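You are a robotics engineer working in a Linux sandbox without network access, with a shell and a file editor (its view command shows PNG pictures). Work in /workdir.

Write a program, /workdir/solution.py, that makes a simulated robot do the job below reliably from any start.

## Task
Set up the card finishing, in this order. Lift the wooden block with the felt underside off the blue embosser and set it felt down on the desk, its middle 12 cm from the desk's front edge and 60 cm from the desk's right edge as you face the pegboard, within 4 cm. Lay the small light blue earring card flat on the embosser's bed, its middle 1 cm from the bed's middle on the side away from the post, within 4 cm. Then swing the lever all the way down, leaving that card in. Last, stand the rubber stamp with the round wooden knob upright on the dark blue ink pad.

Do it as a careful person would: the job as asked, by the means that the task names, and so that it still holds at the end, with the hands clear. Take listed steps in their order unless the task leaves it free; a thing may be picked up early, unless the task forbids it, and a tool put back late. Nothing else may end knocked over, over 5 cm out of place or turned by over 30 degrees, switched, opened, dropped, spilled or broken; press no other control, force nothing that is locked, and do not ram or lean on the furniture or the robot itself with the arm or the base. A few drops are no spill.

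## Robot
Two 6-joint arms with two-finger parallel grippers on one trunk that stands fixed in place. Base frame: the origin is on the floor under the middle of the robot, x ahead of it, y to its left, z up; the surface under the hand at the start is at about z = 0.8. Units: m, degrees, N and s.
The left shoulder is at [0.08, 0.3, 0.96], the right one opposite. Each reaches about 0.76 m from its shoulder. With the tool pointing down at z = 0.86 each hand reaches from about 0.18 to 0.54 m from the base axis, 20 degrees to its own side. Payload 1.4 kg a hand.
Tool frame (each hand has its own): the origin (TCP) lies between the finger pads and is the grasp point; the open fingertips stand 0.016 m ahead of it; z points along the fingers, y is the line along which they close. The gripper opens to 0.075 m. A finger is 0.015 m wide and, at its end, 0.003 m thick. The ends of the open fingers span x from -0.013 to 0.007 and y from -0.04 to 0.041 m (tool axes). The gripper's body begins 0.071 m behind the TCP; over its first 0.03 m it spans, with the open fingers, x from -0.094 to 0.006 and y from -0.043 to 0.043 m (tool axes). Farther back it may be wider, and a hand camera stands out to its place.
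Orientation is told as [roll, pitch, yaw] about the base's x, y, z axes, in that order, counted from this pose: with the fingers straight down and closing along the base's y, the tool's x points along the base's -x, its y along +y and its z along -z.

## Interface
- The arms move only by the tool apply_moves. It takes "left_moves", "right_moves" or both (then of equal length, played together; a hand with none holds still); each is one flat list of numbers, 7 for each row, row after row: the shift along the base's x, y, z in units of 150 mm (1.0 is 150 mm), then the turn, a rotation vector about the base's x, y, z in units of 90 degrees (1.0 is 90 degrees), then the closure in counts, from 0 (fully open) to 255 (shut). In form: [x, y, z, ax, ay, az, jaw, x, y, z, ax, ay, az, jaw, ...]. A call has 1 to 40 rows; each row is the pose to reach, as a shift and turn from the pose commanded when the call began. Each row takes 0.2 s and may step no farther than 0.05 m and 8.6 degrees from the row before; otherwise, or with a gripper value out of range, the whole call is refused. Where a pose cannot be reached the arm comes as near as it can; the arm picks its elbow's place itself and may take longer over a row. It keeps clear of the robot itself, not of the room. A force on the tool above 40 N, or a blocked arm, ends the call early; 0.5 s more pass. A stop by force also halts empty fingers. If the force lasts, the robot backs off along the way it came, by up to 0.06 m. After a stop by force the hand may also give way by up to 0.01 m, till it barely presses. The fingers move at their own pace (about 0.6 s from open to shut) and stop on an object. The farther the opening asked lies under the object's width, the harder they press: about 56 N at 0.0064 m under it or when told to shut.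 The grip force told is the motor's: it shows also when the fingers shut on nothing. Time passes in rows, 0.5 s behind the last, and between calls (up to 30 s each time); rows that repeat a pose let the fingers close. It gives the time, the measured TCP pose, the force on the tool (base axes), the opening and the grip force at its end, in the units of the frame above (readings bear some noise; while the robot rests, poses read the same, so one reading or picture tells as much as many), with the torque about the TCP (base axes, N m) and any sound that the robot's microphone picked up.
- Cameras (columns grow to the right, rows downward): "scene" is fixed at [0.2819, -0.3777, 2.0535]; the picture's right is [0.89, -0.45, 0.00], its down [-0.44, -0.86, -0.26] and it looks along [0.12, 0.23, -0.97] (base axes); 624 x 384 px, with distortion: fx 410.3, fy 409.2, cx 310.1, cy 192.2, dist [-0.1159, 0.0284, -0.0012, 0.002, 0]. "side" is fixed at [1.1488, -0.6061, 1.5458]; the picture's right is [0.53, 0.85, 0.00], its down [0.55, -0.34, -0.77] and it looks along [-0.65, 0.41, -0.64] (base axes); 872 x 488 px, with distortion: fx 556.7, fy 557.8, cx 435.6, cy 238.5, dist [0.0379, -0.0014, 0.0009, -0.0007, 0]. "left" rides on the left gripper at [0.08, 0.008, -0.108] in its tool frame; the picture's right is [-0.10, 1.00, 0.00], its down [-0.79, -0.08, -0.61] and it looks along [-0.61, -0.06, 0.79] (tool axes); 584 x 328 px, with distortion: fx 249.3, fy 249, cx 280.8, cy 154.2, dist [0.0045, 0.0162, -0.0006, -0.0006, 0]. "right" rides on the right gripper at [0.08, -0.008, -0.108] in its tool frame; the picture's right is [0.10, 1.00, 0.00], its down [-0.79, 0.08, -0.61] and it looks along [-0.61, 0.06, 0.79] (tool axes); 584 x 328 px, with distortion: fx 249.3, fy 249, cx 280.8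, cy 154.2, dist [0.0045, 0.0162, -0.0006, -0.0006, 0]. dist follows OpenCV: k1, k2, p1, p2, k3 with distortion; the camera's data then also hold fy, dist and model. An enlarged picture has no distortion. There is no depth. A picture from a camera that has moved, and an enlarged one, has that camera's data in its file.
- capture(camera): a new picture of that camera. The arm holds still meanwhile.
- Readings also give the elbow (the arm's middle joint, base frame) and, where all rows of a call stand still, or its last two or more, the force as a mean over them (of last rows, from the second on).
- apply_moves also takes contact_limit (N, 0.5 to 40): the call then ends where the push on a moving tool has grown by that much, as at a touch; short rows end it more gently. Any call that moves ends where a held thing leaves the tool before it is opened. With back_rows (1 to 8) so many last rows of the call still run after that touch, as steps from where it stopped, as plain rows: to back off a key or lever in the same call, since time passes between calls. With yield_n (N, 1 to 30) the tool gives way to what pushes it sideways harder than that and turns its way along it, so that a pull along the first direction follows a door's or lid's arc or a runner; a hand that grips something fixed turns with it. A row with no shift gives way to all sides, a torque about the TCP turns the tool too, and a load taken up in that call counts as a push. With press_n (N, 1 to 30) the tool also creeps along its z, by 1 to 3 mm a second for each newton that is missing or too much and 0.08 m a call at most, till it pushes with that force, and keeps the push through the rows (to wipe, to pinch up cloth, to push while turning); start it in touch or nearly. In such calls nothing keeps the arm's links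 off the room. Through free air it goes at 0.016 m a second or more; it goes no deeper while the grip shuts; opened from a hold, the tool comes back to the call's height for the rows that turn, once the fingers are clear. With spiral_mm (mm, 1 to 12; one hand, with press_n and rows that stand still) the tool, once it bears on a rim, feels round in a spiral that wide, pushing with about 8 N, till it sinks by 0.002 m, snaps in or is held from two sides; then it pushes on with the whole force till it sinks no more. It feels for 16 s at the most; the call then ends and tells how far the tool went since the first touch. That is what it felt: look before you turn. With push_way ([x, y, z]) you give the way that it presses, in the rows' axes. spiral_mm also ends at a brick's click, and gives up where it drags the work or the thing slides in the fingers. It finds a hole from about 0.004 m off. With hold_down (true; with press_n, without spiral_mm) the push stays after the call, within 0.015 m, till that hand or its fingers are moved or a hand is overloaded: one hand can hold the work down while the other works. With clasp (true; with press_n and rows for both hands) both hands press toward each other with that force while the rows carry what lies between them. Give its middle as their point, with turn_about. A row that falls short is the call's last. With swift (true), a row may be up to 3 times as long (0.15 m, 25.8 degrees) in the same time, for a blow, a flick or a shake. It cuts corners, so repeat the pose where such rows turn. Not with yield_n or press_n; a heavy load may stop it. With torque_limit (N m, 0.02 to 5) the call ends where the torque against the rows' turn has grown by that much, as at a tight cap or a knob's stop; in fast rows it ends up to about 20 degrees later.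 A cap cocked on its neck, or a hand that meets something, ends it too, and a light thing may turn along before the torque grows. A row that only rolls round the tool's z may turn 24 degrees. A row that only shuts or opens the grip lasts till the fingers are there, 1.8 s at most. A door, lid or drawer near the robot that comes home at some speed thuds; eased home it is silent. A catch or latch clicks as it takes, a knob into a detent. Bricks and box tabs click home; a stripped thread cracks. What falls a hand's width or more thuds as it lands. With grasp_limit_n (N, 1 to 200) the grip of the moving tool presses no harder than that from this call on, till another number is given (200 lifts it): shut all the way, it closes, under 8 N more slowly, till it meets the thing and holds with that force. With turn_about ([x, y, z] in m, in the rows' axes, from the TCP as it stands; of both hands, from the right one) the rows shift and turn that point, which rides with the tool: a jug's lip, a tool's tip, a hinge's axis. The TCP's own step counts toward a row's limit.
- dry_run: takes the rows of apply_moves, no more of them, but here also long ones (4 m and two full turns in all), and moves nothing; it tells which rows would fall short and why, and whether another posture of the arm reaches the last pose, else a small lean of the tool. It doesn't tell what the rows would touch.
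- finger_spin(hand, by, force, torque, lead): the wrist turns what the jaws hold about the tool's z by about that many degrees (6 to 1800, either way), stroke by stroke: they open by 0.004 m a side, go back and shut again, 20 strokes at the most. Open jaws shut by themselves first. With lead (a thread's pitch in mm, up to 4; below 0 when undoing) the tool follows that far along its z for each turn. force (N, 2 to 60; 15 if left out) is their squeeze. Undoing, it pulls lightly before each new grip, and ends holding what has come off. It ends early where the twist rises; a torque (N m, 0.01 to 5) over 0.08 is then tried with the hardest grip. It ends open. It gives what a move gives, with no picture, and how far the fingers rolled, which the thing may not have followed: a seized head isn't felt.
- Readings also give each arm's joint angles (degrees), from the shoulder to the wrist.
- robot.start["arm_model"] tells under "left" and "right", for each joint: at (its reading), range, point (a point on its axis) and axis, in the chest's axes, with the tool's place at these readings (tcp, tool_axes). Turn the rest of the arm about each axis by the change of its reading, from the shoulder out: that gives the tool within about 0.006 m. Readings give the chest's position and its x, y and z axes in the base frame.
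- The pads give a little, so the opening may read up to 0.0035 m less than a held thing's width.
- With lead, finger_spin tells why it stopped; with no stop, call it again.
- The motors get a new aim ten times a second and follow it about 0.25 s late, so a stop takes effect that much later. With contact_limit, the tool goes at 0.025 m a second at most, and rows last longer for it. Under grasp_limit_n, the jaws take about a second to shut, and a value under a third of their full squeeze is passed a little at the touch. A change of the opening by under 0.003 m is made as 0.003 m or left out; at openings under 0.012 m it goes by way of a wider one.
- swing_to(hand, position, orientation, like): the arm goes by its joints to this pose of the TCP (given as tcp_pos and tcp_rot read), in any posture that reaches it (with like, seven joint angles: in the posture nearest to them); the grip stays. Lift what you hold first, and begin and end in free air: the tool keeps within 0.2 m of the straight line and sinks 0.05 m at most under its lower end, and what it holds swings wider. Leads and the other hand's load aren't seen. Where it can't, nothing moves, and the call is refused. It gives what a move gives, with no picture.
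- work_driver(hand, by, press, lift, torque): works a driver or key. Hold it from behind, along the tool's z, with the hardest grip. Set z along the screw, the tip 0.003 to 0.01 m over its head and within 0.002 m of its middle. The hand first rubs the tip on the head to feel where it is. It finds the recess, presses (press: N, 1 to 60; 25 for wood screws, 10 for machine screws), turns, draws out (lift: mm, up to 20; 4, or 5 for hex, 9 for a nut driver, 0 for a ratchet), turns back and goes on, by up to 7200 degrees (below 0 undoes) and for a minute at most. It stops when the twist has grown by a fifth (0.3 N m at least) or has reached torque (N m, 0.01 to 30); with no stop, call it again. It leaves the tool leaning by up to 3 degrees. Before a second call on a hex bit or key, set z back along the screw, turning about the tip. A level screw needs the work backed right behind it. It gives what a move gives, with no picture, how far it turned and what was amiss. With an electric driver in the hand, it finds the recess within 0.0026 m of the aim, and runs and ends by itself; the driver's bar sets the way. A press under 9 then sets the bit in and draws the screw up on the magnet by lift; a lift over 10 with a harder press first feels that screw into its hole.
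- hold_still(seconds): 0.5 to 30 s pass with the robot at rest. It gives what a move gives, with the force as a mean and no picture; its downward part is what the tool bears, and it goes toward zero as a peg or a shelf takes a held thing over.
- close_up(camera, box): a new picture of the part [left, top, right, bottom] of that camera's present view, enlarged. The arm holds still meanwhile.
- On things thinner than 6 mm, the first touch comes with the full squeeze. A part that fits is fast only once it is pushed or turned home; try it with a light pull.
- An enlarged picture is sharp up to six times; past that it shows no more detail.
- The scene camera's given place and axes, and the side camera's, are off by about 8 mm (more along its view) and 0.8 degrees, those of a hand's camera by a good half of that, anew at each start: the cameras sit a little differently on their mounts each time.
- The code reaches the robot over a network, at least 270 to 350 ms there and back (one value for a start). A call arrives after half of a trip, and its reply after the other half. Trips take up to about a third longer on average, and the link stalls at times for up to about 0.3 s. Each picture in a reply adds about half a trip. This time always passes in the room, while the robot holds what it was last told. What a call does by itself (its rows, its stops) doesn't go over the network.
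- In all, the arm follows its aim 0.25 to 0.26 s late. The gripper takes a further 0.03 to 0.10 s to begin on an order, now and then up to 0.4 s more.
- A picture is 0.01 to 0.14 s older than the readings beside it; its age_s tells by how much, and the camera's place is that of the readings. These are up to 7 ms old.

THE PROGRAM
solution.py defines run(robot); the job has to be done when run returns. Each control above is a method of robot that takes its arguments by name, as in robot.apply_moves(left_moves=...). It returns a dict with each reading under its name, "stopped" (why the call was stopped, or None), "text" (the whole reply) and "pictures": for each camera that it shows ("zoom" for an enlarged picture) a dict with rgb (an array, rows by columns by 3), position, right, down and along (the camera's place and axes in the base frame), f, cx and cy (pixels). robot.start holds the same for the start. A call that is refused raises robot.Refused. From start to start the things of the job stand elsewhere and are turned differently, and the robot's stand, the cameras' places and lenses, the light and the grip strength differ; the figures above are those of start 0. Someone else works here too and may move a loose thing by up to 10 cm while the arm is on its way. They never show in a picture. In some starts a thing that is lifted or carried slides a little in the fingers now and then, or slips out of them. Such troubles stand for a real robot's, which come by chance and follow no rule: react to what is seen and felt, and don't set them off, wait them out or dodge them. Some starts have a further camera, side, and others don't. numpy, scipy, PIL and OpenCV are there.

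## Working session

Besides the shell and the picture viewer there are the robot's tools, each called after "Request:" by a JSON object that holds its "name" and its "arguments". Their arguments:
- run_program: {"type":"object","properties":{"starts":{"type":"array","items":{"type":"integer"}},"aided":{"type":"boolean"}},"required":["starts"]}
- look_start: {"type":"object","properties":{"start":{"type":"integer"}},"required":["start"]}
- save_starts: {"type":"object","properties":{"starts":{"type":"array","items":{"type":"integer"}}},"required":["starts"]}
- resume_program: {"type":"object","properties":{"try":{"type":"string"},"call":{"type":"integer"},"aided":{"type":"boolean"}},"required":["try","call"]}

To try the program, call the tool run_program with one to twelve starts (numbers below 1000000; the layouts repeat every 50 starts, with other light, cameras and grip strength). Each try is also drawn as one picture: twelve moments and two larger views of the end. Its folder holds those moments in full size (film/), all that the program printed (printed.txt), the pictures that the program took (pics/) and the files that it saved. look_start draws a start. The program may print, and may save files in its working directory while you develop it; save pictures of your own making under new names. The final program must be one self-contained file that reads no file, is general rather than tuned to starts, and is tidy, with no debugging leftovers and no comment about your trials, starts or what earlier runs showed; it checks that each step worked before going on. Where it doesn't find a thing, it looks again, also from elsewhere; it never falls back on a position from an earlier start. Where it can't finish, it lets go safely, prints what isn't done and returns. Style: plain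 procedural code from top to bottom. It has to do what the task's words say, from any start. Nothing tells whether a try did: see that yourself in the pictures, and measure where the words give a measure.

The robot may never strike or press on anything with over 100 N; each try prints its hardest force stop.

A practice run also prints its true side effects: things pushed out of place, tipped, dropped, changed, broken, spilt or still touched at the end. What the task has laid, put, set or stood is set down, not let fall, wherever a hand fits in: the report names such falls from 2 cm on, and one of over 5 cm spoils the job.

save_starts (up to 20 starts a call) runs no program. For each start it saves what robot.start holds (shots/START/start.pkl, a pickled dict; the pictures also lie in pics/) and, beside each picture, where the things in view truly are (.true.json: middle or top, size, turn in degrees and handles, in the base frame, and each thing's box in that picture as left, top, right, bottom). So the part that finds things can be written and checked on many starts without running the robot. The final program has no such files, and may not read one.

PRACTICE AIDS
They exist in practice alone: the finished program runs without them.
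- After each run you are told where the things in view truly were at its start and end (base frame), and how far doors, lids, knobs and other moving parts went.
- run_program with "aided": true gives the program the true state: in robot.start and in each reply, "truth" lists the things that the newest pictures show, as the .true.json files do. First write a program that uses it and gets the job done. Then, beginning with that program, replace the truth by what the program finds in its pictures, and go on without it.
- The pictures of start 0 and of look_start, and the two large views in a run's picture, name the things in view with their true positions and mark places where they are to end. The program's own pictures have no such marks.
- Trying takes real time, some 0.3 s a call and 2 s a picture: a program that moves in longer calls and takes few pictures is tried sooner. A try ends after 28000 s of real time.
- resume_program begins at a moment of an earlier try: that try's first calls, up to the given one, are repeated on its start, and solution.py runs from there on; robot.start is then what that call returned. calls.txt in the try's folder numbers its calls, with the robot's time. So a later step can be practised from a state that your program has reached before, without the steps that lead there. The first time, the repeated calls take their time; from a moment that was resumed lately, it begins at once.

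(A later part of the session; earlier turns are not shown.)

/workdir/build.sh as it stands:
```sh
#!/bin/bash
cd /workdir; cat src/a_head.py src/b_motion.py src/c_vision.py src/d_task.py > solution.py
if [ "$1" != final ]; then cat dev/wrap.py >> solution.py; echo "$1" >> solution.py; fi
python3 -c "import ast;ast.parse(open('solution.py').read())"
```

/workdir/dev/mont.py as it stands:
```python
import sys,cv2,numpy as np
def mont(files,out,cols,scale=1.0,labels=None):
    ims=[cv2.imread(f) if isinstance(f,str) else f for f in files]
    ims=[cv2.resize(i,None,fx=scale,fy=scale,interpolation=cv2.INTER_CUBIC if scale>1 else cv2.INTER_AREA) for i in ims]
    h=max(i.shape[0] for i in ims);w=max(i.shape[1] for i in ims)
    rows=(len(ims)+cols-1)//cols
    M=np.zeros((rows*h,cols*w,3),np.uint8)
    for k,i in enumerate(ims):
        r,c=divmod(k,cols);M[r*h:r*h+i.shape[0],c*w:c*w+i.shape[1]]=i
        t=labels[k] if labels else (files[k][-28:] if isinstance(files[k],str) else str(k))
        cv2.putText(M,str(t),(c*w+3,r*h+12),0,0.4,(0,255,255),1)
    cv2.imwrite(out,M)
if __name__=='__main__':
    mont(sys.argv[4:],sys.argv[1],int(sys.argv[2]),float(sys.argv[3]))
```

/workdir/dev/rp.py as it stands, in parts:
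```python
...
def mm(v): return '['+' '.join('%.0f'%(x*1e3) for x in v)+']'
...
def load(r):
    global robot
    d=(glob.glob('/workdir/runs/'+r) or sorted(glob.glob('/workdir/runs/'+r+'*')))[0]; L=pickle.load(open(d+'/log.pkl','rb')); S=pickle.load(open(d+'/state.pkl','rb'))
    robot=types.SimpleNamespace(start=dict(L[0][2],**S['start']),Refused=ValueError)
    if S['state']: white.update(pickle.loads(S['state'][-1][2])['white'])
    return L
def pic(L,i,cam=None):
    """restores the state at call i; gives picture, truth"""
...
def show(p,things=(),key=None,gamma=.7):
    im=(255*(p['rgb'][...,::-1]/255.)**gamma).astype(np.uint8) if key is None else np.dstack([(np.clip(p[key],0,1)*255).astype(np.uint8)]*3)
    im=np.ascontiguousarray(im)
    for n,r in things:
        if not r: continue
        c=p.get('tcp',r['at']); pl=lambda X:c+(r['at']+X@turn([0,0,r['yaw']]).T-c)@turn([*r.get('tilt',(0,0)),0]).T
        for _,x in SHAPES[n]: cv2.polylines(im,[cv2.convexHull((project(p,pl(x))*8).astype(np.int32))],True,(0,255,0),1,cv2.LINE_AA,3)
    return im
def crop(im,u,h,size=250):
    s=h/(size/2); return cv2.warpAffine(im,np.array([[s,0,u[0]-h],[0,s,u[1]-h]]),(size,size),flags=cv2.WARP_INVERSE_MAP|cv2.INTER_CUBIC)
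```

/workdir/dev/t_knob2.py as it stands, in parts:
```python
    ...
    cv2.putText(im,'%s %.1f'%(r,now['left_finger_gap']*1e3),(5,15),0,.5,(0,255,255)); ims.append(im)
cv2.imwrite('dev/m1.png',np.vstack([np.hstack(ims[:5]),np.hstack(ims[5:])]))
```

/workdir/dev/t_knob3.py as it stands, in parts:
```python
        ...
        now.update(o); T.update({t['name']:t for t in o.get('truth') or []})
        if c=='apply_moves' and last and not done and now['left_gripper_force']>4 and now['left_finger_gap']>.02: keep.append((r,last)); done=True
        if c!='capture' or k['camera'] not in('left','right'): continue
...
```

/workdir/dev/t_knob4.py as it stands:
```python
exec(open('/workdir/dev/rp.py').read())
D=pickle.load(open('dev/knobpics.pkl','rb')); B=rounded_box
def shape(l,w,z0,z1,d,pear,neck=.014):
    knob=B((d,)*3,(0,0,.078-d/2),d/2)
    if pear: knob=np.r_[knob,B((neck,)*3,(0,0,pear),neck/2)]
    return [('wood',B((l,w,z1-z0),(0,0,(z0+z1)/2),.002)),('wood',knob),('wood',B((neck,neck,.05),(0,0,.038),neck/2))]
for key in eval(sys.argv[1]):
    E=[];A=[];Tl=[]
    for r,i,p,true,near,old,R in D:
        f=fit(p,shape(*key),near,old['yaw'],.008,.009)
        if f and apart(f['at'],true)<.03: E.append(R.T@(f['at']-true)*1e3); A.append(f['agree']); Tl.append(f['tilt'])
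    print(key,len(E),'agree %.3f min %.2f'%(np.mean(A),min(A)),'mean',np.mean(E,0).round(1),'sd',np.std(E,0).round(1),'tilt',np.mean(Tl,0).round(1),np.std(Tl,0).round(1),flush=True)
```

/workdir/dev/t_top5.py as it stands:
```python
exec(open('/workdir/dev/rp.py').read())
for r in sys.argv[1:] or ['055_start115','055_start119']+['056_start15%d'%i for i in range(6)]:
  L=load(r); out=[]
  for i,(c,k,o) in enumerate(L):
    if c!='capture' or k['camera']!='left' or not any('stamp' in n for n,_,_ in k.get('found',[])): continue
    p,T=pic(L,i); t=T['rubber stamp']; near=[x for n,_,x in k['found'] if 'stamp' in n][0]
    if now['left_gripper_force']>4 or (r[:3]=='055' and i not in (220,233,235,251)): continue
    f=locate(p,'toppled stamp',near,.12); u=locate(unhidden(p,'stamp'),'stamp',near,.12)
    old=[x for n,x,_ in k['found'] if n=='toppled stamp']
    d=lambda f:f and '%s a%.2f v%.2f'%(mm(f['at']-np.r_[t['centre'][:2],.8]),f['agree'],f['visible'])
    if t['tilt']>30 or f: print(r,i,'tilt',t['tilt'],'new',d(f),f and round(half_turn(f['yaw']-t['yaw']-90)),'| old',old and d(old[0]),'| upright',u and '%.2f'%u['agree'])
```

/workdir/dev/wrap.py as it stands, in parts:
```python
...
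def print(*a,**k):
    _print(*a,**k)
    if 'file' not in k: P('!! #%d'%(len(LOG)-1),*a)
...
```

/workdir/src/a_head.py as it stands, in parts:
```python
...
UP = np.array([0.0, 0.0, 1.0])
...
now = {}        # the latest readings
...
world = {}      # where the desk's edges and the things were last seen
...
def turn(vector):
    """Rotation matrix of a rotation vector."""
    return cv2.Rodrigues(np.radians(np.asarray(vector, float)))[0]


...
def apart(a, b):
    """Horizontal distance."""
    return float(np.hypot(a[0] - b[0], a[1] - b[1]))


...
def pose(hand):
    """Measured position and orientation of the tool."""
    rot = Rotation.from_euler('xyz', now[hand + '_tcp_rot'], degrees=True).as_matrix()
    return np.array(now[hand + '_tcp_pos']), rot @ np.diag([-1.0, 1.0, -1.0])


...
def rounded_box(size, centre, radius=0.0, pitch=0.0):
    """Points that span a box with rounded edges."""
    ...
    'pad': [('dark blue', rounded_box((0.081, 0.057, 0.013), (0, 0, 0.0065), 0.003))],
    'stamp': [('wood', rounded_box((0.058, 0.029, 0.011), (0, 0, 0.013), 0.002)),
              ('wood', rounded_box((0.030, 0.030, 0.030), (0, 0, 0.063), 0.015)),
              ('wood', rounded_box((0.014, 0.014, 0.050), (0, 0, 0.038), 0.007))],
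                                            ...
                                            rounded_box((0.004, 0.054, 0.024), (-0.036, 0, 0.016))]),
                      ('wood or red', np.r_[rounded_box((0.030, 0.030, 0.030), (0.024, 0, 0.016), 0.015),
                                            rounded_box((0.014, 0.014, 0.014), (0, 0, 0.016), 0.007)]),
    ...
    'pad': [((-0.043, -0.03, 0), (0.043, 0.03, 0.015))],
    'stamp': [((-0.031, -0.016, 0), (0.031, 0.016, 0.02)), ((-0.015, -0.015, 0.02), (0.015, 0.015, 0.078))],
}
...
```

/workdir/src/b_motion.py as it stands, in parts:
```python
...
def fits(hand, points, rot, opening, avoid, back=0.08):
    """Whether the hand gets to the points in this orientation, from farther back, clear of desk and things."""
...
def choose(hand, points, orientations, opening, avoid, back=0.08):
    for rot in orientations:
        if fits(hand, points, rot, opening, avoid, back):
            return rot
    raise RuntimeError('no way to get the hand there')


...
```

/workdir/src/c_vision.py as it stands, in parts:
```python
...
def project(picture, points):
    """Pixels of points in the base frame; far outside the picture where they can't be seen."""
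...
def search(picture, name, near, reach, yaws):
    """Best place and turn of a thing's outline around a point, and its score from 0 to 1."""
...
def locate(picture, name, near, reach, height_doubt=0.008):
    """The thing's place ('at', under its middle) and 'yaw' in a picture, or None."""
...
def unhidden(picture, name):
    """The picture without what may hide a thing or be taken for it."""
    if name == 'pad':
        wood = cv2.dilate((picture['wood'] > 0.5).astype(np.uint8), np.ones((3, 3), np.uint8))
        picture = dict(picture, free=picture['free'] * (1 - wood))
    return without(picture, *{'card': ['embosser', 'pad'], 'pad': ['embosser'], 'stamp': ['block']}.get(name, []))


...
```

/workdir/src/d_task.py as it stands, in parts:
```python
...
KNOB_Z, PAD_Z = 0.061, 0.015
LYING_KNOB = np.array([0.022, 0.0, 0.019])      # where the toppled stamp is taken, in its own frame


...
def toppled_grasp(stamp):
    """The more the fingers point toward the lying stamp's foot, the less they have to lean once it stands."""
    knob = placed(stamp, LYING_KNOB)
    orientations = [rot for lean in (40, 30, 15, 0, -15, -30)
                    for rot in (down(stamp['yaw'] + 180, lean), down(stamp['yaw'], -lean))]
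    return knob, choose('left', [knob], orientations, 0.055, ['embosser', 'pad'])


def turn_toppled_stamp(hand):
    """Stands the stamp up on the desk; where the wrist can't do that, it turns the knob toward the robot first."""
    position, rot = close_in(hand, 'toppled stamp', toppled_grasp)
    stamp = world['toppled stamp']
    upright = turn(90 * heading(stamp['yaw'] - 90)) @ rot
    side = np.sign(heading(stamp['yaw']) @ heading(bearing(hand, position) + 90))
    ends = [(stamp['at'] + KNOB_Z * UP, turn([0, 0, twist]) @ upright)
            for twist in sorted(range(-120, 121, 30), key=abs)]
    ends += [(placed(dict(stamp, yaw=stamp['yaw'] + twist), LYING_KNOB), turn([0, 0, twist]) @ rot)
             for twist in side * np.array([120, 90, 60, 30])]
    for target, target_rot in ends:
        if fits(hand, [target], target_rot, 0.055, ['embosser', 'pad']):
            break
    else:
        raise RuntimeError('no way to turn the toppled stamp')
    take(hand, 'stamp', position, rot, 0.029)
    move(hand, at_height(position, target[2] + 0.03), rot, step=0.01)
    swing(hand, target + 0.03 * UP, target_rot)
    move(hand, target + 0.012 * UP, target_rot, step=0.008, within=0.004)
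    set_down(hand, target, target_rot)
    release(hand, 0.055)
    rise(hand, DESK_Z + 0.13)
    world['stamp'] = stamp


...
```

```bash
cd /workdir; python3 dev/t_knob4.py "[(.060,.030,.0075,.0185,.031,.04),(.061,.031,.0075,.0185,.031,.04),(.061,.031,.0075,.0185,.0315,.04),(.061,.031,.0075,.0185,.0315,0),(.061,.031,.008,.02,.0315,.04),(.061,.031,.006,.018,.0315,.04),(.060,.030,.006,.019,.0315,.04),(.060,.030,.006,.019,.0315,0)]" & python3 dev/t_knob4.py "[(.060,.030,.005,.018,.0315,.04),(.060,.030,.005,.02,.0315,.04),(.061,.030,.005,.022,.0315,.04),(.061,.031,.009,.021,.0315,.04),(.061,.031,.0075,.0185,.0315,.04,.016),(.061,.031,.0075,.0185,.0315,.036,.016),(.062,.032,.009,.0185,.031,.04)]" > dev/o2.txt; wait; cat dev/o2.txt
```

```text
(0.06, 0.03, 0.0075, 0.0185, 0.031, 0.04) 53 agree 0.934 min 0.77 mean [ 2.7 -1.1 -2.1] sd [2.9 3.  2.1] tilt [ 0.4 -0.5] [1.4 2.6]
(0.061, 0.031, 0.0075, 0.0185, 0.031, 0.04) 53 agree 0.924 min 0.83 mean [ 2.1 -1.3 -0.9] sd [2.9 3.1 2.2] tilt [ 0.5 -0.6] [1.5 2.5]
(0.061, 0.031, 0.0075, 0.0185, 0.0315, 0.04) 53 agree 0.933 min 0.82 mean [ 1.3 -1.4 -0.2] sd [2.8 3.1 2.1] tilt [ 0.6 -0.2] [1.5 2.6]
(0.061, 0.031, 0.0075, 0.0185, 0.0315, 0) 53 agree 0.931 min 0.79 mean [ 1.3 -1.3 -0.2] sd [2.8 3.1 2.1] tilt [ 0.6 -0.2] [1.5 2.7]
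(0.061, 0.031, 0.008, 0.02, 0.0315, 0.04) 53 agree 0.928 min 0.83 mean [ 0.4 -1.5  0.2] sd [2.9 3.1 2.2] tilt [0.9 0.3] [1.5 2.7]
(0.061, 0.031, 0.006, 0.018, 0.0315, 0.04) 53 agree 0.929 min 0.80 mean [ 1.5 -1.3  0.2] sd [2.8 3.1 2. ] tilt [ 0.4 -0.7] [1.5 2.6]
(0.06, 0.03, 0.006, 0.019, 0.0315, 0.04) 53 agree 0.936 min 0.84 mean [ 1.6 -1.2 -0.6] sd [2.9 3.1 2. ] tilt [ 0.5 -0.3] [1.5 2.6]
(0.06, 0.03, 0.006, 0.019, 0.0315, 0) 53 agree 0.934 min 0.83 mean [ 1.7 -1.2 -0.5] sd [2.8 3.  2.1] tilt [ 0.4 -0.4] [1.5 2.7]
(0.06, 0.03, 0.005, 0.018, 0.0315, 0.04) 53 agree 0.934 min 0.82 mean [ 2.  -1.1 -0.5] sd [2.9 3.1 2.2] tilt [ 0.2 -0.7] [1.5 2.6]
(0.06, 0.03, 0.005, 0.02, 0.0315, 0.04) 53 agree 0.930 min 0.82 mean [ 1.3 -1.3  0.1] sd [2.7 3.1 2.1] tilt [ 0.5 -0.4] [1.6 2.6]
(0.061, 0.03, 0.005, 0.022, 0.0315, 0.04) 53 agree 0.910 min 0.79 mean [-0.3 -1.6  1.8] sd [3.2 3.1 2.4] tilt [0.8 0. ] [1.6 2.5]
(0.061, 0.031, 0.009, 0.021, 0.0315, 0.04) 53 agree 0.928 min 0.79 mean [-0.1 -1.6  0.1] sd [2.9 3.1 2.3] tilt [1.2 0.8] [1.5 2.7]
(0.061, 0.031, 0.0075, 0.0185, 0.0315, 0.04, 0.016) 53 agree 0.930 min 0.80 mean [ 1.2 -1.3 -0.2] sd [2.9 3.  2.1] tilt [ 0.7 -0.1] [1.5 2.6]
(0.061, 0.031, 0.0075, 0.0185, 0.0315, 0.036, 0.016) 53 agree 0.927 min 0.80 mean [ 1.1 -1.3 -0.2] sd [2.9 3.1 2.1] tilt [ 0.6 -0.1] [1.5 2.6]
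(0.062, 0.032, 0.009, 0.0185, 0.031, 0.04) 53 agree 0.909 min 0.79 mean [ 1.3 -1.5 -0.2] sd [2.9 3.1 2.3] tilt [ 0.8 -0.3] [1.5 2.5]
```

```bash
cd /workdir; python3 - <<'EOF'
def sub(f,a,b):
    s=open(f).read(); assert s.count(a)==1,(f,a,s.count(a)); open(f,'w').write(s.replace(a,b))
f='src/a_head.py'
sub(f,"rounded_box((0.058, 0.029, 0.011), (0, 0, 0.013), 0.002)","rounded_box((0.060, 0.030, 0.014), (0, 0, 0.013), 0.002)")
sub(f,"rounded_box((0.030, 0.030, 0.030), (0, 0, 0.063), 0.015)","rounded_box((0.032, 0.032, 0.032), (0, 0, 0.062), 0.016)")
sub(f,"rounded_box((0.030, 0.030, 0.030), (0.024, 0, 0.016), 0.015)","rounded_box((0.032, 0.032, 0.032), (0.023, 0, 0.016), 0.016)")
sub(f,"((-0.015, -0.015, 0.02), (0.015, 0.015, 0.078))","((-0.016, -0.016, 0.02), (0.016, 0.016, 0.078))")
f='src/d_task.py'
sub(f,"""LYING_KNOB = np.array([0.022, 0.0, 0.019])      # where the toppled stamp is taken, in its own frame
""","""LYING_KNOB = np.array([0.023, 0.0, 0.018])      # in the toppled stamp's own frame
SHALLOW = 0.007      # the lying knob is held so much nearer to the fingertips, which keeps them off the desk
""")
sub(f,"""    return knob, choose('left', [knob], orientations, 0.055, ['embosser', 'pad'])
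""","""    rot = choose('left', [knob], orientations, 0.055, ['embosser', 'pad'])
    return knob - SHALLOW * rot[:, 2], rot
""")
sub(f,"""    for target, target_rot in ends:
        if fits(""","""    for knob, target_rot in ends:
        target = knob - SHALLOW * target_rot[:, 2]
        if fits(""")
s=open(f).read(); assert s.count("0.029)")==2; open(f,'w').write(s.replace("'stamp', position, rot, 0.029)","'stamp', position, rot, 0.03)"))
EOF
python3 dev/t_top5.py 056_start15{0,2,3,4,5} 057_start1{52,56,57,58,59,60,61,62} > dev/o1.txt & cat > dev/t_scene_stamp.py <<'EOF'
exec(open('/workdir/dev/rp.py').read())
import os
A=[];bad=[];H=[]
for d in sorted(glob.glob('/workdir/runs/0[3-9]*')):
    r=os.path.basename(d)
    if not (r[:3] in('037','038','039','051','052')): continue
    L=load(r); idx=[i for i,(c,k,o) in enumerate(L) if c=='capture' and k['camera']=='scene' and any(n=='stamp' for n,_,_ in k.get('found',[]))]
    for i in (idx[1],idx[-1]):
        p,T=pic(L,i); p=dict(p,position=p['position']+world['shift']); t=T['rubber stamp']
        for n,f,_ in L[i][1]['found']:
            if n in('block','embosser'): world[n]=f
        old,near=[(x,y) for n,x,y in L[i][1]['found'] if n=='stamp'][-1]
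        f=locate(unhidden(p,'stamp'),'stamp',near,(.17,.3))
        if not f or apart(f['at'],t['centre'])>.03: bad.append((r,i,f and mm(f['at']),t['centre'],old and old['agree']))
        else: A.append((f['agree'],old['agree'] if old else 0))
    for i,(c,k,o) in enumerate(L):
        if c=='capture' and k['camera']=='left' and [n for n,_,_ in k.get('found',[])]==['stamp','pad']:
            p,T=pic(L,i); _,old,near=k['found'][0]; f=locate(unhidden(p,'stamp'),'stamp',near,.03); pad=k['found'][1][1]
            H.append((now['left_gripper_force']>4,old['agree'] if old else 0,f['agree'] if f else 0,*(np.linalg.norm(x['tilt']-pad['tilt']) if x and pad else 0 for x in (old,f))))
A=np.array(A); print('scene',len(A),A.mean(0),A.min(0),bad)
H=np.array(H,float)
for h in (1,0): x=H[H[:,0]==h]; print('held' if h else 'after',len(x),'agree old,new; lean old,new: mean',x.mean(0)[1:],'min',x.min(0)[1:],'max',x.max(0)[1:],'none',(x[:,1:3]==0).sum(0))
EOF
python3 dev/t_scene_stamp.py; wait; python3 - <<'EOF'
import re,numpy as np
R=[l for l in open('/workdir/dev/o1.txt')]
print('toppled pictures',sum('tilt 0' not in l for l in R),'missed',[l[:60] for l in R if 'new None' in l])
E=np.array([[float(x) for x in re.search(r'new \[(\S+) (\S+) (\S+)\] a(\S+)',l).groups()] for l in R if 'tilt 0' not in l and 'new None' not in l]); print(E.mean(0),E.std(0),np.abs(E).max(0),E[:,3].min())
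print([l.strip()[4:] for l in R if 'tilt 0' in l or 'upright 0' in l])
EOF
```

```text
scene 96 [0.945 0.958] [0.77  0.822] []
held 66 agree old,new; lean old,new: mean [0.882 0.848 4.426 3.382] min [0.609 0.    0.639 0.   ] max [ 1.     1.013 13.632 12.271] none [0 2]
after 52 agree old,new; lean old,new: mean [0.948 0.95  2.674 2.447] min [0.794 0.788 0.255 0.079] max [1.    1.    8.347 7.102] none [0 0]
toppled pictures 78 missed []
[-1.23076923 -2.6025641  -1.11538462  0.87782051] [3.16601779 4.69953556 3.84301154 0.07124619] [11. 11. 13.  1.] 0.69
['start152 25 tilt 0 new [15 -4 4] a0.58 v1.00 -3 | old [] | upright 1.00', 'start152 27 tilt 0 new [13 1 4] a0.60 v1.00 -3 | old [] | upright 0.99', 'start152 107 tilt 89 new [-4 5 1] a0.86 v0.78 -2 | old [-6 1 -9] a0.87 v1.00 | upright 0.76', 'start154 24 tilt 0 new [9 -64 1] a0.56 v1.00 4 | old [] | upright 0.99', 'start154 26 tilt 0 new [4 -49 0] a0.58 v1.00 4 | old [] | upright 0.99', 'start152 27 tilt 0 new [15 0 3] a0.57 v1.00 -4 | old [] | upright 0.98']
```

```bash
cd /workdir; ./build.sh "$(cat dev/topple.txt)"; awk 'length>120{print FILENAME":"FNR": "length}' src/*.py
```

```text
(no output)
```

Request:
{"name": "run_program", "arguments": {"starts": [152,157,160,163,164,165,166], "aided": true}}

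```text
start 152: the program ran to its end; ended at 313 s after 128 calls; force stops 0; side effects: none; picture: runs/058_start152/film.png
truly, at the start (base frame, m): felt wiping block middle [0.495, 0.005, 0.829], turned -90.0 degrees; desk front top [0.43, 0.0, 0.8], turned -90.0 degrees; earring card middle [0.526, -0.074, 0.8], turned -78.0 degrees; embosser bed top [0.51, 0.05, 0.812], turned -90.0 degrees; embosser lever middle [0.534, 0.05, 0.88], turned to -0.0 degrees (shut 0.0, open 45.0); rubber stamp middle [0.54, 0.294, 0.839], turned 84.0 degrees; ink pad middle [0.372, 0.134, 0.807], turned -87.0 degrees; red jar lid middle [0.615, 0.29, 0.867], turned -90.0 degrees; red bead jar middle [0.615, 0.29, 0.835], turned -90.0 degrees; blue jar lid middle [0.615, 0.365, 0.867], turned -90.0 degrees; blue bead jar middle [0.615, 0.365, 0.835], turned -90.0 degrees; white jar lid middle [0.615, 0.44, 0.867], turned -90.0 degrees; white bead jar middle [0.615, 0.44, 0.835], turned -90.0 degrees; index card middle [0.615, -0.47, 0.801], turned -90.0 degrees; card embosser middle [0.515, 0.05, 0.821], turned -90.0 degrees; bangle middle [0.62, 0.53, 0.803], turned -90.0 degrees
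truly, at the end (base frame, m): felt wiping block middle [0.495, 0.005, 0.829], turned -90.0 degrees; desk front top [0.43, 0.0, 0.8], turned -90.0 degrees; earring card middle [0.526, -0.074, 0.8], turned -78.0 degrees; embosser bed top [0.51, 0.05, 0.812], turned -90.0 degrees; embosser lever middle [0.534, 0.05, 0.88], turned to -0.0 degrees (shut 0.0, open 45.0); rubber stamp middle [0.368, 0.133, 0.854], turned -87.0 degrees; ink pad middle [0.372, 0.132, 0.807], turned -88.0 degrees
truly, parts that move: embosser lever turns from 0 (shut) to 45 (open) degrees: -0 at the start, -0 to -0 on the way, -0 at the end; right top drawer slides from 0 (shut) to 360 (open) mm: 0 at the start, 0 to 0 on the way, 0 at the end; wide shallow drawer slides from 0 (shut) to 360 (open) mm: 0 at the start, 0 to 0 on the way, 0 at the end; counter plus key slides from 0 (shut) to 2 (open) mm: -0 at the start, -0 to -0 on the way, -0 at the end
stand_stamp: the held thing left the tool (test)
True

start 157: the program ran to its end; ended at 212 s after 87 calls; force stops 0; side effects: none; picture: runs/058_start157/film.png
truly, at the start (base frame, m): felt wiping block middle [0.495, -0.045, 0.829], turned -90.0 degrees; desk front top [0.43, -0.05, 0.8], turned -90.0 degrees; earring card middle [0.509, -0.127, 0.8], turned -19.0 degrees; embosser bed top [0.51, 0.0, 0.812], turned -90.0 degrees; embosser lever middle [0.534, 0.0, 0.88], turned to -0.0 degrees (shut 0.0, open 45.0); rubber stamp middle [0.499, 0.289, 0.839], turned 167.0 degrees; ink pad middle [0.369, 0.056, 0.807], turned -140.0 degrees; blue jar lid middle [0.615, 0.315, 0.867], turned -90.0 degrees; blue bead jar middle [0.615, 0.315, 0.835], turned -90.0 degrees; red jar lid middle [0.615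, 0.24, 0.867], turned -90.0 degrees; red bead jar middle [0.615, 0.24, 0.835], turned -90.0 degrees; white jar lid middle [0.615, 0.39, 0.867], turned -90.0 degrees; white bead jar middle [0.615, 0.39, 0.835], turned -90.0 degrees; bangle middle [0.62, 0.48, 0.803], turned -90.0 degrees; index card middle [0.615, -0.52, 0.801], turned -90.0 degrees; card embosser middle [0.515, 0.0, 0.821], turned -90.0 degrees
truly, at the end (base frame, m): felt wiping block middle [0.495, -0.045, 0.829], turned -90.0 degrees; desk front top [0.43, -0.05, 0.8], turned -90.0 degrees; earring card middle [0.509, -0.127, 0.8], turned -19.0 degrees; embosser bed top [0.51, 0.0, 0.812], turned -90.0 degrees; embosser lever middle [0.534, 0.0, 0.88], turned to -0.0 degrees (shut 0.0, open 45.0); rubber stamp middle [0.368, 0.051, 0.854], turned -140.0 degrees; ink pad middle [0.369, 0.056, 0.807], turned -140.0 degrees
truly, parts that move: embosser lever turns from 0 (shut) to 45 (open) degrees: -0 at the start, -0 to -0 on the way, -0 at the end; wide shallow drawer slides from 0 (shut) to 360 (open) mm: 0 at the start, 0 to 0 on the way, 0 at the end; right top drawer slides from 0 (shut) to 360 (open) mm: 0 at the start, 0 to 0 on the way, 0 at the end; tare key slides from 0 (shut) to 2 (open) mm: -0 at the start, -0 to -0 on the way, -0 at the end; left top drawer slides from 0 (shut) to 360 (open) mm: 0 at the start, 0 to 0 on the way, 0 at the end
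stand_stamp: the held thing left the tool (test)
True

start 160: the program ran to its end; ended at 209 s after 90 calls; force stops 0; side effects: none; picture: runs/058_start160/film.png
truly, at the start (base frame, m): felt wiping block middle [0.445, -0.095, 0.829], turned -90.0 degrees; desk front top [0.38, -0.1, 0.8], turned -90.0 degrees; earring card middle [0.281, -0.259, 0.8], turned 102.0 degrees; embosser bed top [0.46, -0.05, 0.812], turned -90.0 degrees; embosser lever middle [0.484, -0.05, 0.88], turned to -0.0 degrees (shut 0.0, open 45.0); rubber stamp middle [0.365, 0.24, 0.839], turned 24.0 degrees; ink pad middle [0.328, 0.098, 0.807], turned 178.0 degrees; blue jar lid middle [0.565, 0.265, 0.867], turned -90.0 degrees; white jar lid middle [0.565, 0.34, 0.867], turned -90.0 degrees; blue bead jar middle [0.565, 0.265, 0.835], turned -90.0 degrees; white bead jar middle [0.565, 0.34, 0.835], turned -90.0 degrees; red jar lid middle [0.565, 0.19, 0.867], turned -90.0 degrees; red bead jar middle [0.565, 0.19, 0.835], turned -90.0 degrees; bangle middle [0.57, 0.43, 0.803], turned -90.0 degrees; card embosser middle [0.465, -0.05, 0.821], turned -90.0 degrees; bangle middle [0.57, 0.515, 0.803], turned -90.0 degrees
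truly, at the end (base frame, m): felt wiping block middle [0.445, -0.095, 0.829], turned -90.0 degrees; desk front top [0.38, -0.1, 0.8], turned -90.0 degrees; earring card middle [0.281, -0.259, 0.8], turned 102.0 degrees; embosser bed top [0.46, -0.05, 0.812], turned -90.0 degrees; embosser lever middle [0.484, -0.05, 0.88], turned to -0.0 degrees (shut 0.0, open 45.0); rubber stamp middle [0.326, 0.097, 0.854], turned -2.0 degrees; ink pad middle [0.328, 0.098, 0.807], turned 178.0 degrees
truly, parts that move: embosser lever turns from 0 (shut) to 45 (open) degrees: -0 at the start, -0 to -0 on the way, -0 at the end; wide shallow drawer slides from 0 (shut) to 360 (open) mm: 0 at the start, 0 to 0 on the way, 0 at the end; tare key slides from 0 (shut) to 2 (open) mm: -0 at the start, -0 to -0 on the way, -0 at the end; right top drawer slides from 0 (shut) to 360 (open) mm: 0 at the start, 0 to 0 on the way, 0 at the end; counter plus key slides from 0 (shut) to 2 (open) mm: -0 at the start, -0 to -0 on the way, -0 at the end; left top drawer slides from 0 (shut) to 360 (open) mm: 0 at the start, 0 to 0 on the way, 0 at the end
stand_stamp: the held thing left the tool (test)
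True

start 163: the program ran to its end; ended at 223 s after 91 calls; force stops 0; side effects: none; picture: runs/058_start163/film.png
truly, at the start (base frame, m): felt wiping block middle [0.495, 0.005, 0.829], turned -90.0 degrees; desk front top [0.43, 0.0, 0.8], turned -90.0 degrees; earring card middle [0.333, -0.113, 0.8], turned 119.0 degrees; embosser bed top [0.51, 0.05, 0.812], turned -90.0 degrees; embosser lever middle [0.534, 0.05, 0.88], turned to -0.0 degrees (shut 0.0, open 45.0); rubber stamp middle [0.548, 0.206, 0.839], turned 65.0 degrees; ink pad middle [0.34, 0.149, 0.807], turned -144.0 degrees; red jar lid middle [0.615, 0.29, 0.867], turned -90.0 degrees; red bead jar middle [0.615, 0.29, 0.835], turned -90.0 degrees; blue jar lid middle [0.615, 0.365, 0.867], turned -90.0 degrees; blue bead jar middle [0.615, 0.365, 0.835], turned -90.0 degrees; white jar lid middle [0.615, 0.44, 0.867], turned -90.0 degrees; white bead jar middle [0.615, 0.44, 0.835], turned -90.0 degrees; index card middle [0.615, -0.47, 0.801], turned -90.0 degrees; card embosser middle [0.515, 0.05, 0.821], turned -90.0 degrees; bangle middle [0.62, 0.53, 0.803], turned -90.0 degrees
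truly, at the end (base frame, m): felt wiping block middle [0.495, 0.005, 0.829], turned -90.0 degrees; desk front top [0.43, 0.0, 0.8], turned -90.0 degrees; earring card middle [0.333, -0.113, 0.8], turned 119.0 degrees; embosser bed top [0.51, 0.05, 0.812], turned -90.0 degrees; embosser lever middle [0.534, 0.05, 0.88], turned to -0.0 degrees (shut 0.0, open 45.0); rubber stamp middle [0.338, 0.15, 0.854], turned -146.0 degrees; ink pad middle [0.34, 0.149, 0.807], turned -144.0 degrees
truly, parts that move: embosser lever turns from 0 (shut) to 45 (open) degrees: -0 at the start, -0 to -0 on the way, -0 at the end; right top drawer slides from 0 (shut) to 360 (open) mm: 0 at the start, 0 to 0 on the way, 0 at the end; wide shallow drawer slides from 0 (shut) to 360 (open) mm: 0 at the start, 0 to 0 on the way, 0 at the end; counter plus key slides from 0 (shut) to 2 (open) mm: -0 at the start, -0 to -0 on the way, -0 at the end; spray bottle trigger turns from 0 (shut) to 20 (open) degrees: -0 at the start, -0 to -0 on the way, -0 at the end
stand_stamp: the held thing left the tool (test)
True

start 164: the program ran to its end; ended at 210 s after 87 calls; force stops 0; side effects: none; picture: runs/058_start164/film.png
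truly, at the start (base frame, m): felt wiping block middle [0.495, -0.095, 0.829], turned -90.0 degrees; desk front top [0.43, -0.1, 0.8], turned -90.0 degrees; earring card middle [0.52, -0.266, 0.8], turned 78.0 degrees; embosser bed top [0.51, -0.05, 0.812], turned -90.0 degrees; embosser lever middle [0.534, -0.05, 0.88], turned to -0.0 degrees (shut 0.0, open 45.0); rubber stamp middle [0.493, 0.17, 0.839], turned -169.0 degrees; ink pad middle [0.361, 0.14, 0.807], turned 16.0 degrees; blue jar lid middle [0.615, 0.265, 0.867], turned -90.0 degrees; white jar lid middle [0.615, 0.34, 0.867], turned -90.0 degrees; blue bead jar middle [0.615, 0.265, 0.835], turned -90.0 degrees; white bead jar middle [0.615, 0.34, 0.835], turned -90.0 degrees; red jar lid middle [0.615, 0.19, 0.867], turned -90.0 degrees; red bead jar middle [0.615, 0.19, 0.835], turned -90.0 degrees; bangle middle [0.62, 0.43, 0.803], turned -90.0 degrees; card embosser middle [0.515, -0.05, 0.821], turned -90.0 degrees; wide shallow drawer middle [0.493, -0.089, 0.698], slid to 0.0 (shut 0.0, open 0.36)
truly, at the end (base frame, m): felt wiping block middle [0.495, -0.095, 0.829], turned -90.0 degrees; desk front top [0.43, -0.1, 0.8], turned -90.0 degrees; earring card middle [0.52, -0.266, 0.8], turned 78.0 degrees; embosser bed top [0.51, -0.05, 0.812], turned -90.0 degrees; embosser lever middle [0.534, -0.05, 0.88], turned to -0.0 degrees (shut 0.0, open 45.0); rubber stamp middle [0.362, 0.139, 0.854], turned -164.0 degrees; ink pad middle [0.361, 0.14, 0.807], turned 16.0 degrees
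truly, parts that move: embosser lever turns from 0 (shut) to 45 (open) degrees: -0 at the start, -0 to -0 on the way, -0 at the end; wide shallow drawer slides from 0 (shut) to 360 (open) mm: 0 at the start, 0 to 0 on the way, 0 at the end; right top drawer slides from 0 (shut) to 360 (open) mm: 0 at the start, 0 to 0 on the way, 0 at the end; tare key slides from 0 (shut) to 2 (open) mm: -0 at the start, -0 to -0 on the way, -0 at the end
stand_stamp: the held thing left the tool (test)
True

start 165: the program ran to its end; ended at 255 s after 105 calls; force stops 0; side effects: none; picture: runs/058_start165/film.png
truly, at the start (base frame, m): felt wiping block middle [0.495, -0.095, 0.829], turned -90.0 degrees; desk front top [0.43, -0.1, 0.8], turned -90.0 degrees; earring card middle [0.484, -0.238, 0.8], turned -155.0 degrees; embosser bed top [0.51, -0.05, 0.812], turned -90.0 degrees; embosser lever middle [0.534, -0.05, 0.88], turned to -0.0 degrees (shut 0.0, open 45.0); rubber stamp middle [0.451, 0.089, 0.839], turned 153.0 degrees; ink pad middle [0.348, 0.231, 0.807], turned 164.0 degrees; blue jar lid middle [0.615, 0.265, 0.867], turned -90.0 degrees; white jar lid middle [0.615, 0.34, 0.867], turned -90.0 degrees; blue bead jar middle [0.615, 0.265, 0.835], turned -90.0 degrees; white bead jar middle [0.615, 0.34, 0.835], turned -90.0 degrees; red jar lid middle [0.615, 0.19, 0.867], turned -90.0 degrees; red bead jar middle [0.615, 0.19, 0.835], turned -90.0 degrees; bangle middle [0.62, 0.43, 0.803], turned -90.0 degrees; card embosser middle [0.515, -0.05, 0.821], turned -90.0 degrees; wide shallow drawer middle [0.493, -0.089, 0.698], slid to 0.0 (shut 0.0, open 0.36)
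truly, at the end (base frame, m): felt wiping block middle [0.495, -0.095, 0.829], turned -90.0 degrees; desk front top [0.43, -0.1, 0.8], turned -90.0 degrees; earring card middle [0.484, -0.238, 0.8], turned -155.0 degrees; embosser bed top [0.51, -0.05, 0.812], turned -90.0 degrees; embosser lever middle [0.534, -0.05, 0.88], turned to -0.0 degrees (shut 0.0, open 45.0); rubber stamp middle [0.346, 0.233, 0.854], turned 165.0 degrees; ink pad middle [0.348, 0.232, 0.807], turned 164.0 degrees
truly, parts that move: embosser lever turns from 0 (shut) to 45 (open) degrees: -0 at the start, -0 to -0 on the way, -0 at the end; wide shallow drawer slides from 0 (shut) to 360 (open) mm: 0 at the start, 0 to 0 on the way, 0 at the end; right top drawer slides from 0 (shut) to 360 (open) mm: 0 at the start, 0 to 0 on the way, 0 at the end; tare key slides from 0 (shut) to 2 (open) mm: -0 at the start, -0 to -0 on the way, -0 at the end; left top drawer slides from 0 (shut) to 360 (open) mm: 0 at the start, 0 to 0 on the way, 0 at the end
stand_stamp: the held thing left the tool (test)
stand_stamp: stopped in row 11 (left hand): the held thing left the tool; the commanded pose is now the measured one
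True

start 166: the program ran to its end; ended at 156 s after 66 calls; force stops 0; side effects: none; picture: runs/058_start166/film.png
truly, at the start (base frame, m): felt wiping block middle [0.445, -0.095, 0.829], turned -90.0 degrees; desk front top [0.38, -0.1, 0.8], turned -90.0 degrees; earring card middle [0.492, -0.292, 0.8], turned -86.0 degrees; embosser bed top [0.46, -0.05, 0.812], turned -90.0 degrees; embosser lever middle [0.484, -0.05, 0.88], turned to -0.0 degrees (shut 0.0, open 45.0); rubber stamp middle [0.479, 0.259, 0.839], turned 33.0 degrees; ink pad middle [0.353, 0.127, 0.807], turned -28.0 degrees; blue jar lid middle [0.565, 0.265, 0.867], turned -90.0 degrees; white jar lid middle [0.565, 0.34, 0.867], turned -90.0 degrees; blue bead jar middle [0.565, 0.265, 0.835], turned -90.0 degrees; white bead jar middle [0.565, 0.34, 0.835], turned -90.0 degrees; red jar lid middle [0.565, 0.19, 0.867], turned -90.0 degrees; red bead jar middle [0.565, 0.19, 0.835], turned -90.0 degrees; bangle middle [0.57, 0.43, 0.803], turned -90.0 degrees; card embosser middle [0.465, -0.05, 0.821], turned -90.0 degrees; wide shallow drawer middle [0.443, -0.089, 0.698], slid to 0.0 (shut 0.0, open 0.36)
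truly, at the end (base frame, m): felt wiping block middle [0.445, -0.095, 0.829], turned -90.0 degrees; desk front top [0.38, -0.1, 0.8], turned -90.0 degrees; earring card middle [0.492, -0.292, 0.8], turned -86.0 degrees; embosser bed top [0.46, -0.05, 0.812], turned -90.0 degrees; embosser lever middle [0.484, -0.05, 0.88], turned to -0.0 degrees (shut 0.0, open 45.0); rubber stamp middle [0.351, 0.124, 0.854], turned -27.0 degrees; ink pad middle [0.353, 0.127, 0.807], turned -28.0 degrees
truly, parts that move: embosser lever turns from 0 (shut) to 45 (open) degrees: -0 at the start, -0 to -0 on the way, -0 at the end; wide shallow drawer slides from 0 (shut) to 360 (open) mm: 0 at the start, 0 to 0 on the way, 0 at the end; tare key slides from 0 (shut) to 2 (open) mm: -0 at the start, -0 to -0 on the way, -0 at the end; right top drawer slides from 0 (shut) to 360 (open) mm: 0 at the start, 0 to 0 on the way, 0 at the end; counter plus key slides from 0 (shut) to 2 (open) mm: -0 at the start, -0 to -0 on the way, -0 at the end
stand_stamp: the held thing left the tool (test)
True
```

```bash
cd /workdir; for s in 152 157 160 163 164 165 166; do echo "$s $(grep DROPPED runs/058_start$s/log.txt) turns $(grep -c '== turn_toppled' runs/058_start$s/log.txt) gaps $(grep -o 'grip 0.000 -> [0-9.]*' runs/058_start$s/log.txt | cut -d' ' -f4 | tr '\n' ' ')"; done; awk '/DROPPED/{f=1} f' runs/058_start165/log.txt | grep -v -E "grip 0.075|== let_go|travel left \[112|scene sees (block|card)" | cut -c1-140 | grep -B12 -A8 STOPPED; grep -l "left the tool" runs/0[3-5]*/printed.txt | while read f; do echo "$(dirname $f | cut -c6-): $(grep -v test $f | grep 'left the tool' | cut -d: -f1 | tr '\n' ' ')"; done | grep -v ": $"
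```

```text
152 DROPPED stamp[415 214 816] y94 t89 turns 3 gaps 0.0294 0.0304 0.0304 0.0302 0.0302 
157 DROPPED stamp[433 178 834] y111 t53 turns 1 gaps 0.0293 0.0305 0.0295 
160 DROPPED stamp[339 226 816] y37 t89 turns 1 gaps 0.0299 0.0306 0.0301 
163 DROPPED stamp[491 187 816] y127 t89 turns 1 gaps 0.0295 0.0306 0.0295 
164 DROPPED stamp[478 154 832] y-152 t58 turns 1 gaps 0.03 0.0304 0.0294 
165 DROPPED stamp[398 154 836] y139 t47 turns 2 gaps 0.0296 0.0304 0.0304 0.0296 
166 DROPPED stamp[461 212 839] y56 t0 turns 0 gaps 0.0299 0.0292 
 #41 scene sees toppled stamp [622 195 800] y-171 tilt 0 0 a0.80 v1.00 err [236 51 1] yaw 53
 #42 grip 0.055 -> 0.0546 0.1 stamp[386 144 816] y136 t89
 #44 travel left [331 171 930] err [0 0 2] q [25 16  0 97 66 90  0]
 #45 left sees stamp NONE
 #45 left sees toppled stamp [386 139 800] y-135 tilt 1 -1 a0.87 v0.90 err [0 -5 1] yaw 89
== turn_toppled_stamp #45 t=110 left
 #47 travel left [330 83 885] err [1 -1 2] q [ 51  21   0 103  59 129  97]
 #48 left sees toppled stamp [381 135 799] y-136 tilt -1 -2 a0.85 v1.00 err [-5 -9 0] yaw 88
 #49 move [339 94 859] err [-1 1 -3] 0  
 #50 left sees toppled stamp [383 136 799] y-135 tilt -1 -1 a0.96 v1.00 err [-3 -8 0] yaw 89
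 #51 move [363 117 822] err [-1 2 -2] 1 * 
 #52 grip 0.000 -> 0.0304 26.7 stamp[386 146 816] y134 t89
#53 STOPPED stopped in row 11 (left hand): the held thing left the tool; the commanded pose is now the measured one
!! #53 stand_stamp: stopped in row 11 (left hand): the held thing left the tool; the commanded pose is now the measured one
== stand_stamp #57 t=136
 #60 scene sees toppled stamp [622 195 800] y-172 tilt 0 0 a0.79 v1.00 err [252 62 1] yaw 55
 #61 grip 0.055 -> 0.0546 0.1 stamp[370 133 816] y133 t89
 #63 travel left [316 163 930] err [1 0 2] q [28 14  0 99 66 90  0]
 #64 left sees stamp NONE
 #64 left sees toppled stamp [369 127 802] y-138 tilt 1 -1 a0.83 v0.90 err [-1 -6 3] yaw 89
== turn_toppled_stamp #64 t=155 left
031_start11: swing_lever swing_lever swing_lever swing_lever 
031_start2: lay_card 
031_start3: lay_card 
031_start5: lay_card 
033_start16: move_block 
033_start3: move_block 
037_start1: move_block 
037_start26: stand_stamp 
038_start17: lay_card 
039_start27: move_block 
039_start28: move_block 
040_start80: swing_lever 
041_start63: lay_card 
053_start100: move_block stand_stamp 
056_start152: stand_stamp 
057_start152: stand_stamp stand_stamp stand_stamp 
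058_start165: stand_stamp 
```

```bash
cd /workdir; cat > dev/t_knob5.py <<'EOF'
exec(open('/workdir/dev/rp.py').read())
import os
ims=[]
for d in sorted(glob.glob('/workdir/runs/'+sys.argv[1]+'*')):
    r=os.path.basename(d); L=load(r)
    idx=[i for i,(c,k,o) in enumerate(L) if c=='capture' and k['camera']=='left' and [n for n,_,_ in k.get('found',[])]==['stamp','pad']]
    for i in idx:
        p,T=pic(L,i)
        if now['left_gripper_force']>4: break
    else: continue
    P,R=pose('left'); im=show(p,gamma=.5); u=project(p,P); s=70/130
    im=crop(im,u,70,260); f=L[i][1]['found'][0][1]
    for x,z in [(x,0) for x in (-.0075,0,.0075)]:
        for y in ((-.015,.015,0) if x==0 and z==0 else (-.015,.015)):
            q=(project(p,P+R@[x,y,z])-u)/s+130; cv2.circle(im,tuple(int(v) for v in q),2,(0,0,255) if x==0 and z==0 else (0,255,0) if z==0 else (255,0,0),-1)
    cv2.putText(im,'%s %.1f'%(r[9:],now['left_finger_gap']*1e3),(5,15),0,.5,(0,0,255)); ims.append(im)
    print(r,now['left_finger_gap'],now['left_gripper_force'],f and (mm(R.T@turn([*f['tilt'],0])@(f['at']+.062*UP-P)),round(f['agree'],2)))
while len(ims)%7: ims.append(ims[0]*0)
cv2.imwrite('dev/m1.png',np.vstack([np.hstack(ims[i:i+7]) for i in range(0,len(ims),7)]))
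EOF
python3 dev/t_knob5.py 058; for d in runs/05[678]*; do grep -A0 "scene sees stamp" $d/log.txt | grep -c NONE; done | tr '\n' ' '
```

```text
058_start152 0.0302 28.5 ('[-4 0 -0]', np.float64(0.94))
058_start157 0.0295 28.5 ('[-2 -0 -2]', np.float64(0.81))
058_start160 0.0301 28.4 ('[6 0 -1]', np.float64(1.02))
058_start163 0.0295 30.5 ('[7 -0 -3]', np.float64(0.82))
058_start164 0.0294 28.8 ('[3 1 -6]', np.float64(0.98))
058_start165 0.0296 26.9 ('[-0 -0 -5]', np.float64(1.0))
058_start166 0.0292 26.7 ('[5 -0 -8]', np.float64(0.95))
0 0 0 0 0 1 0 0 0 0 0 0 0 0 0 0 0 0 0 0 0 
```

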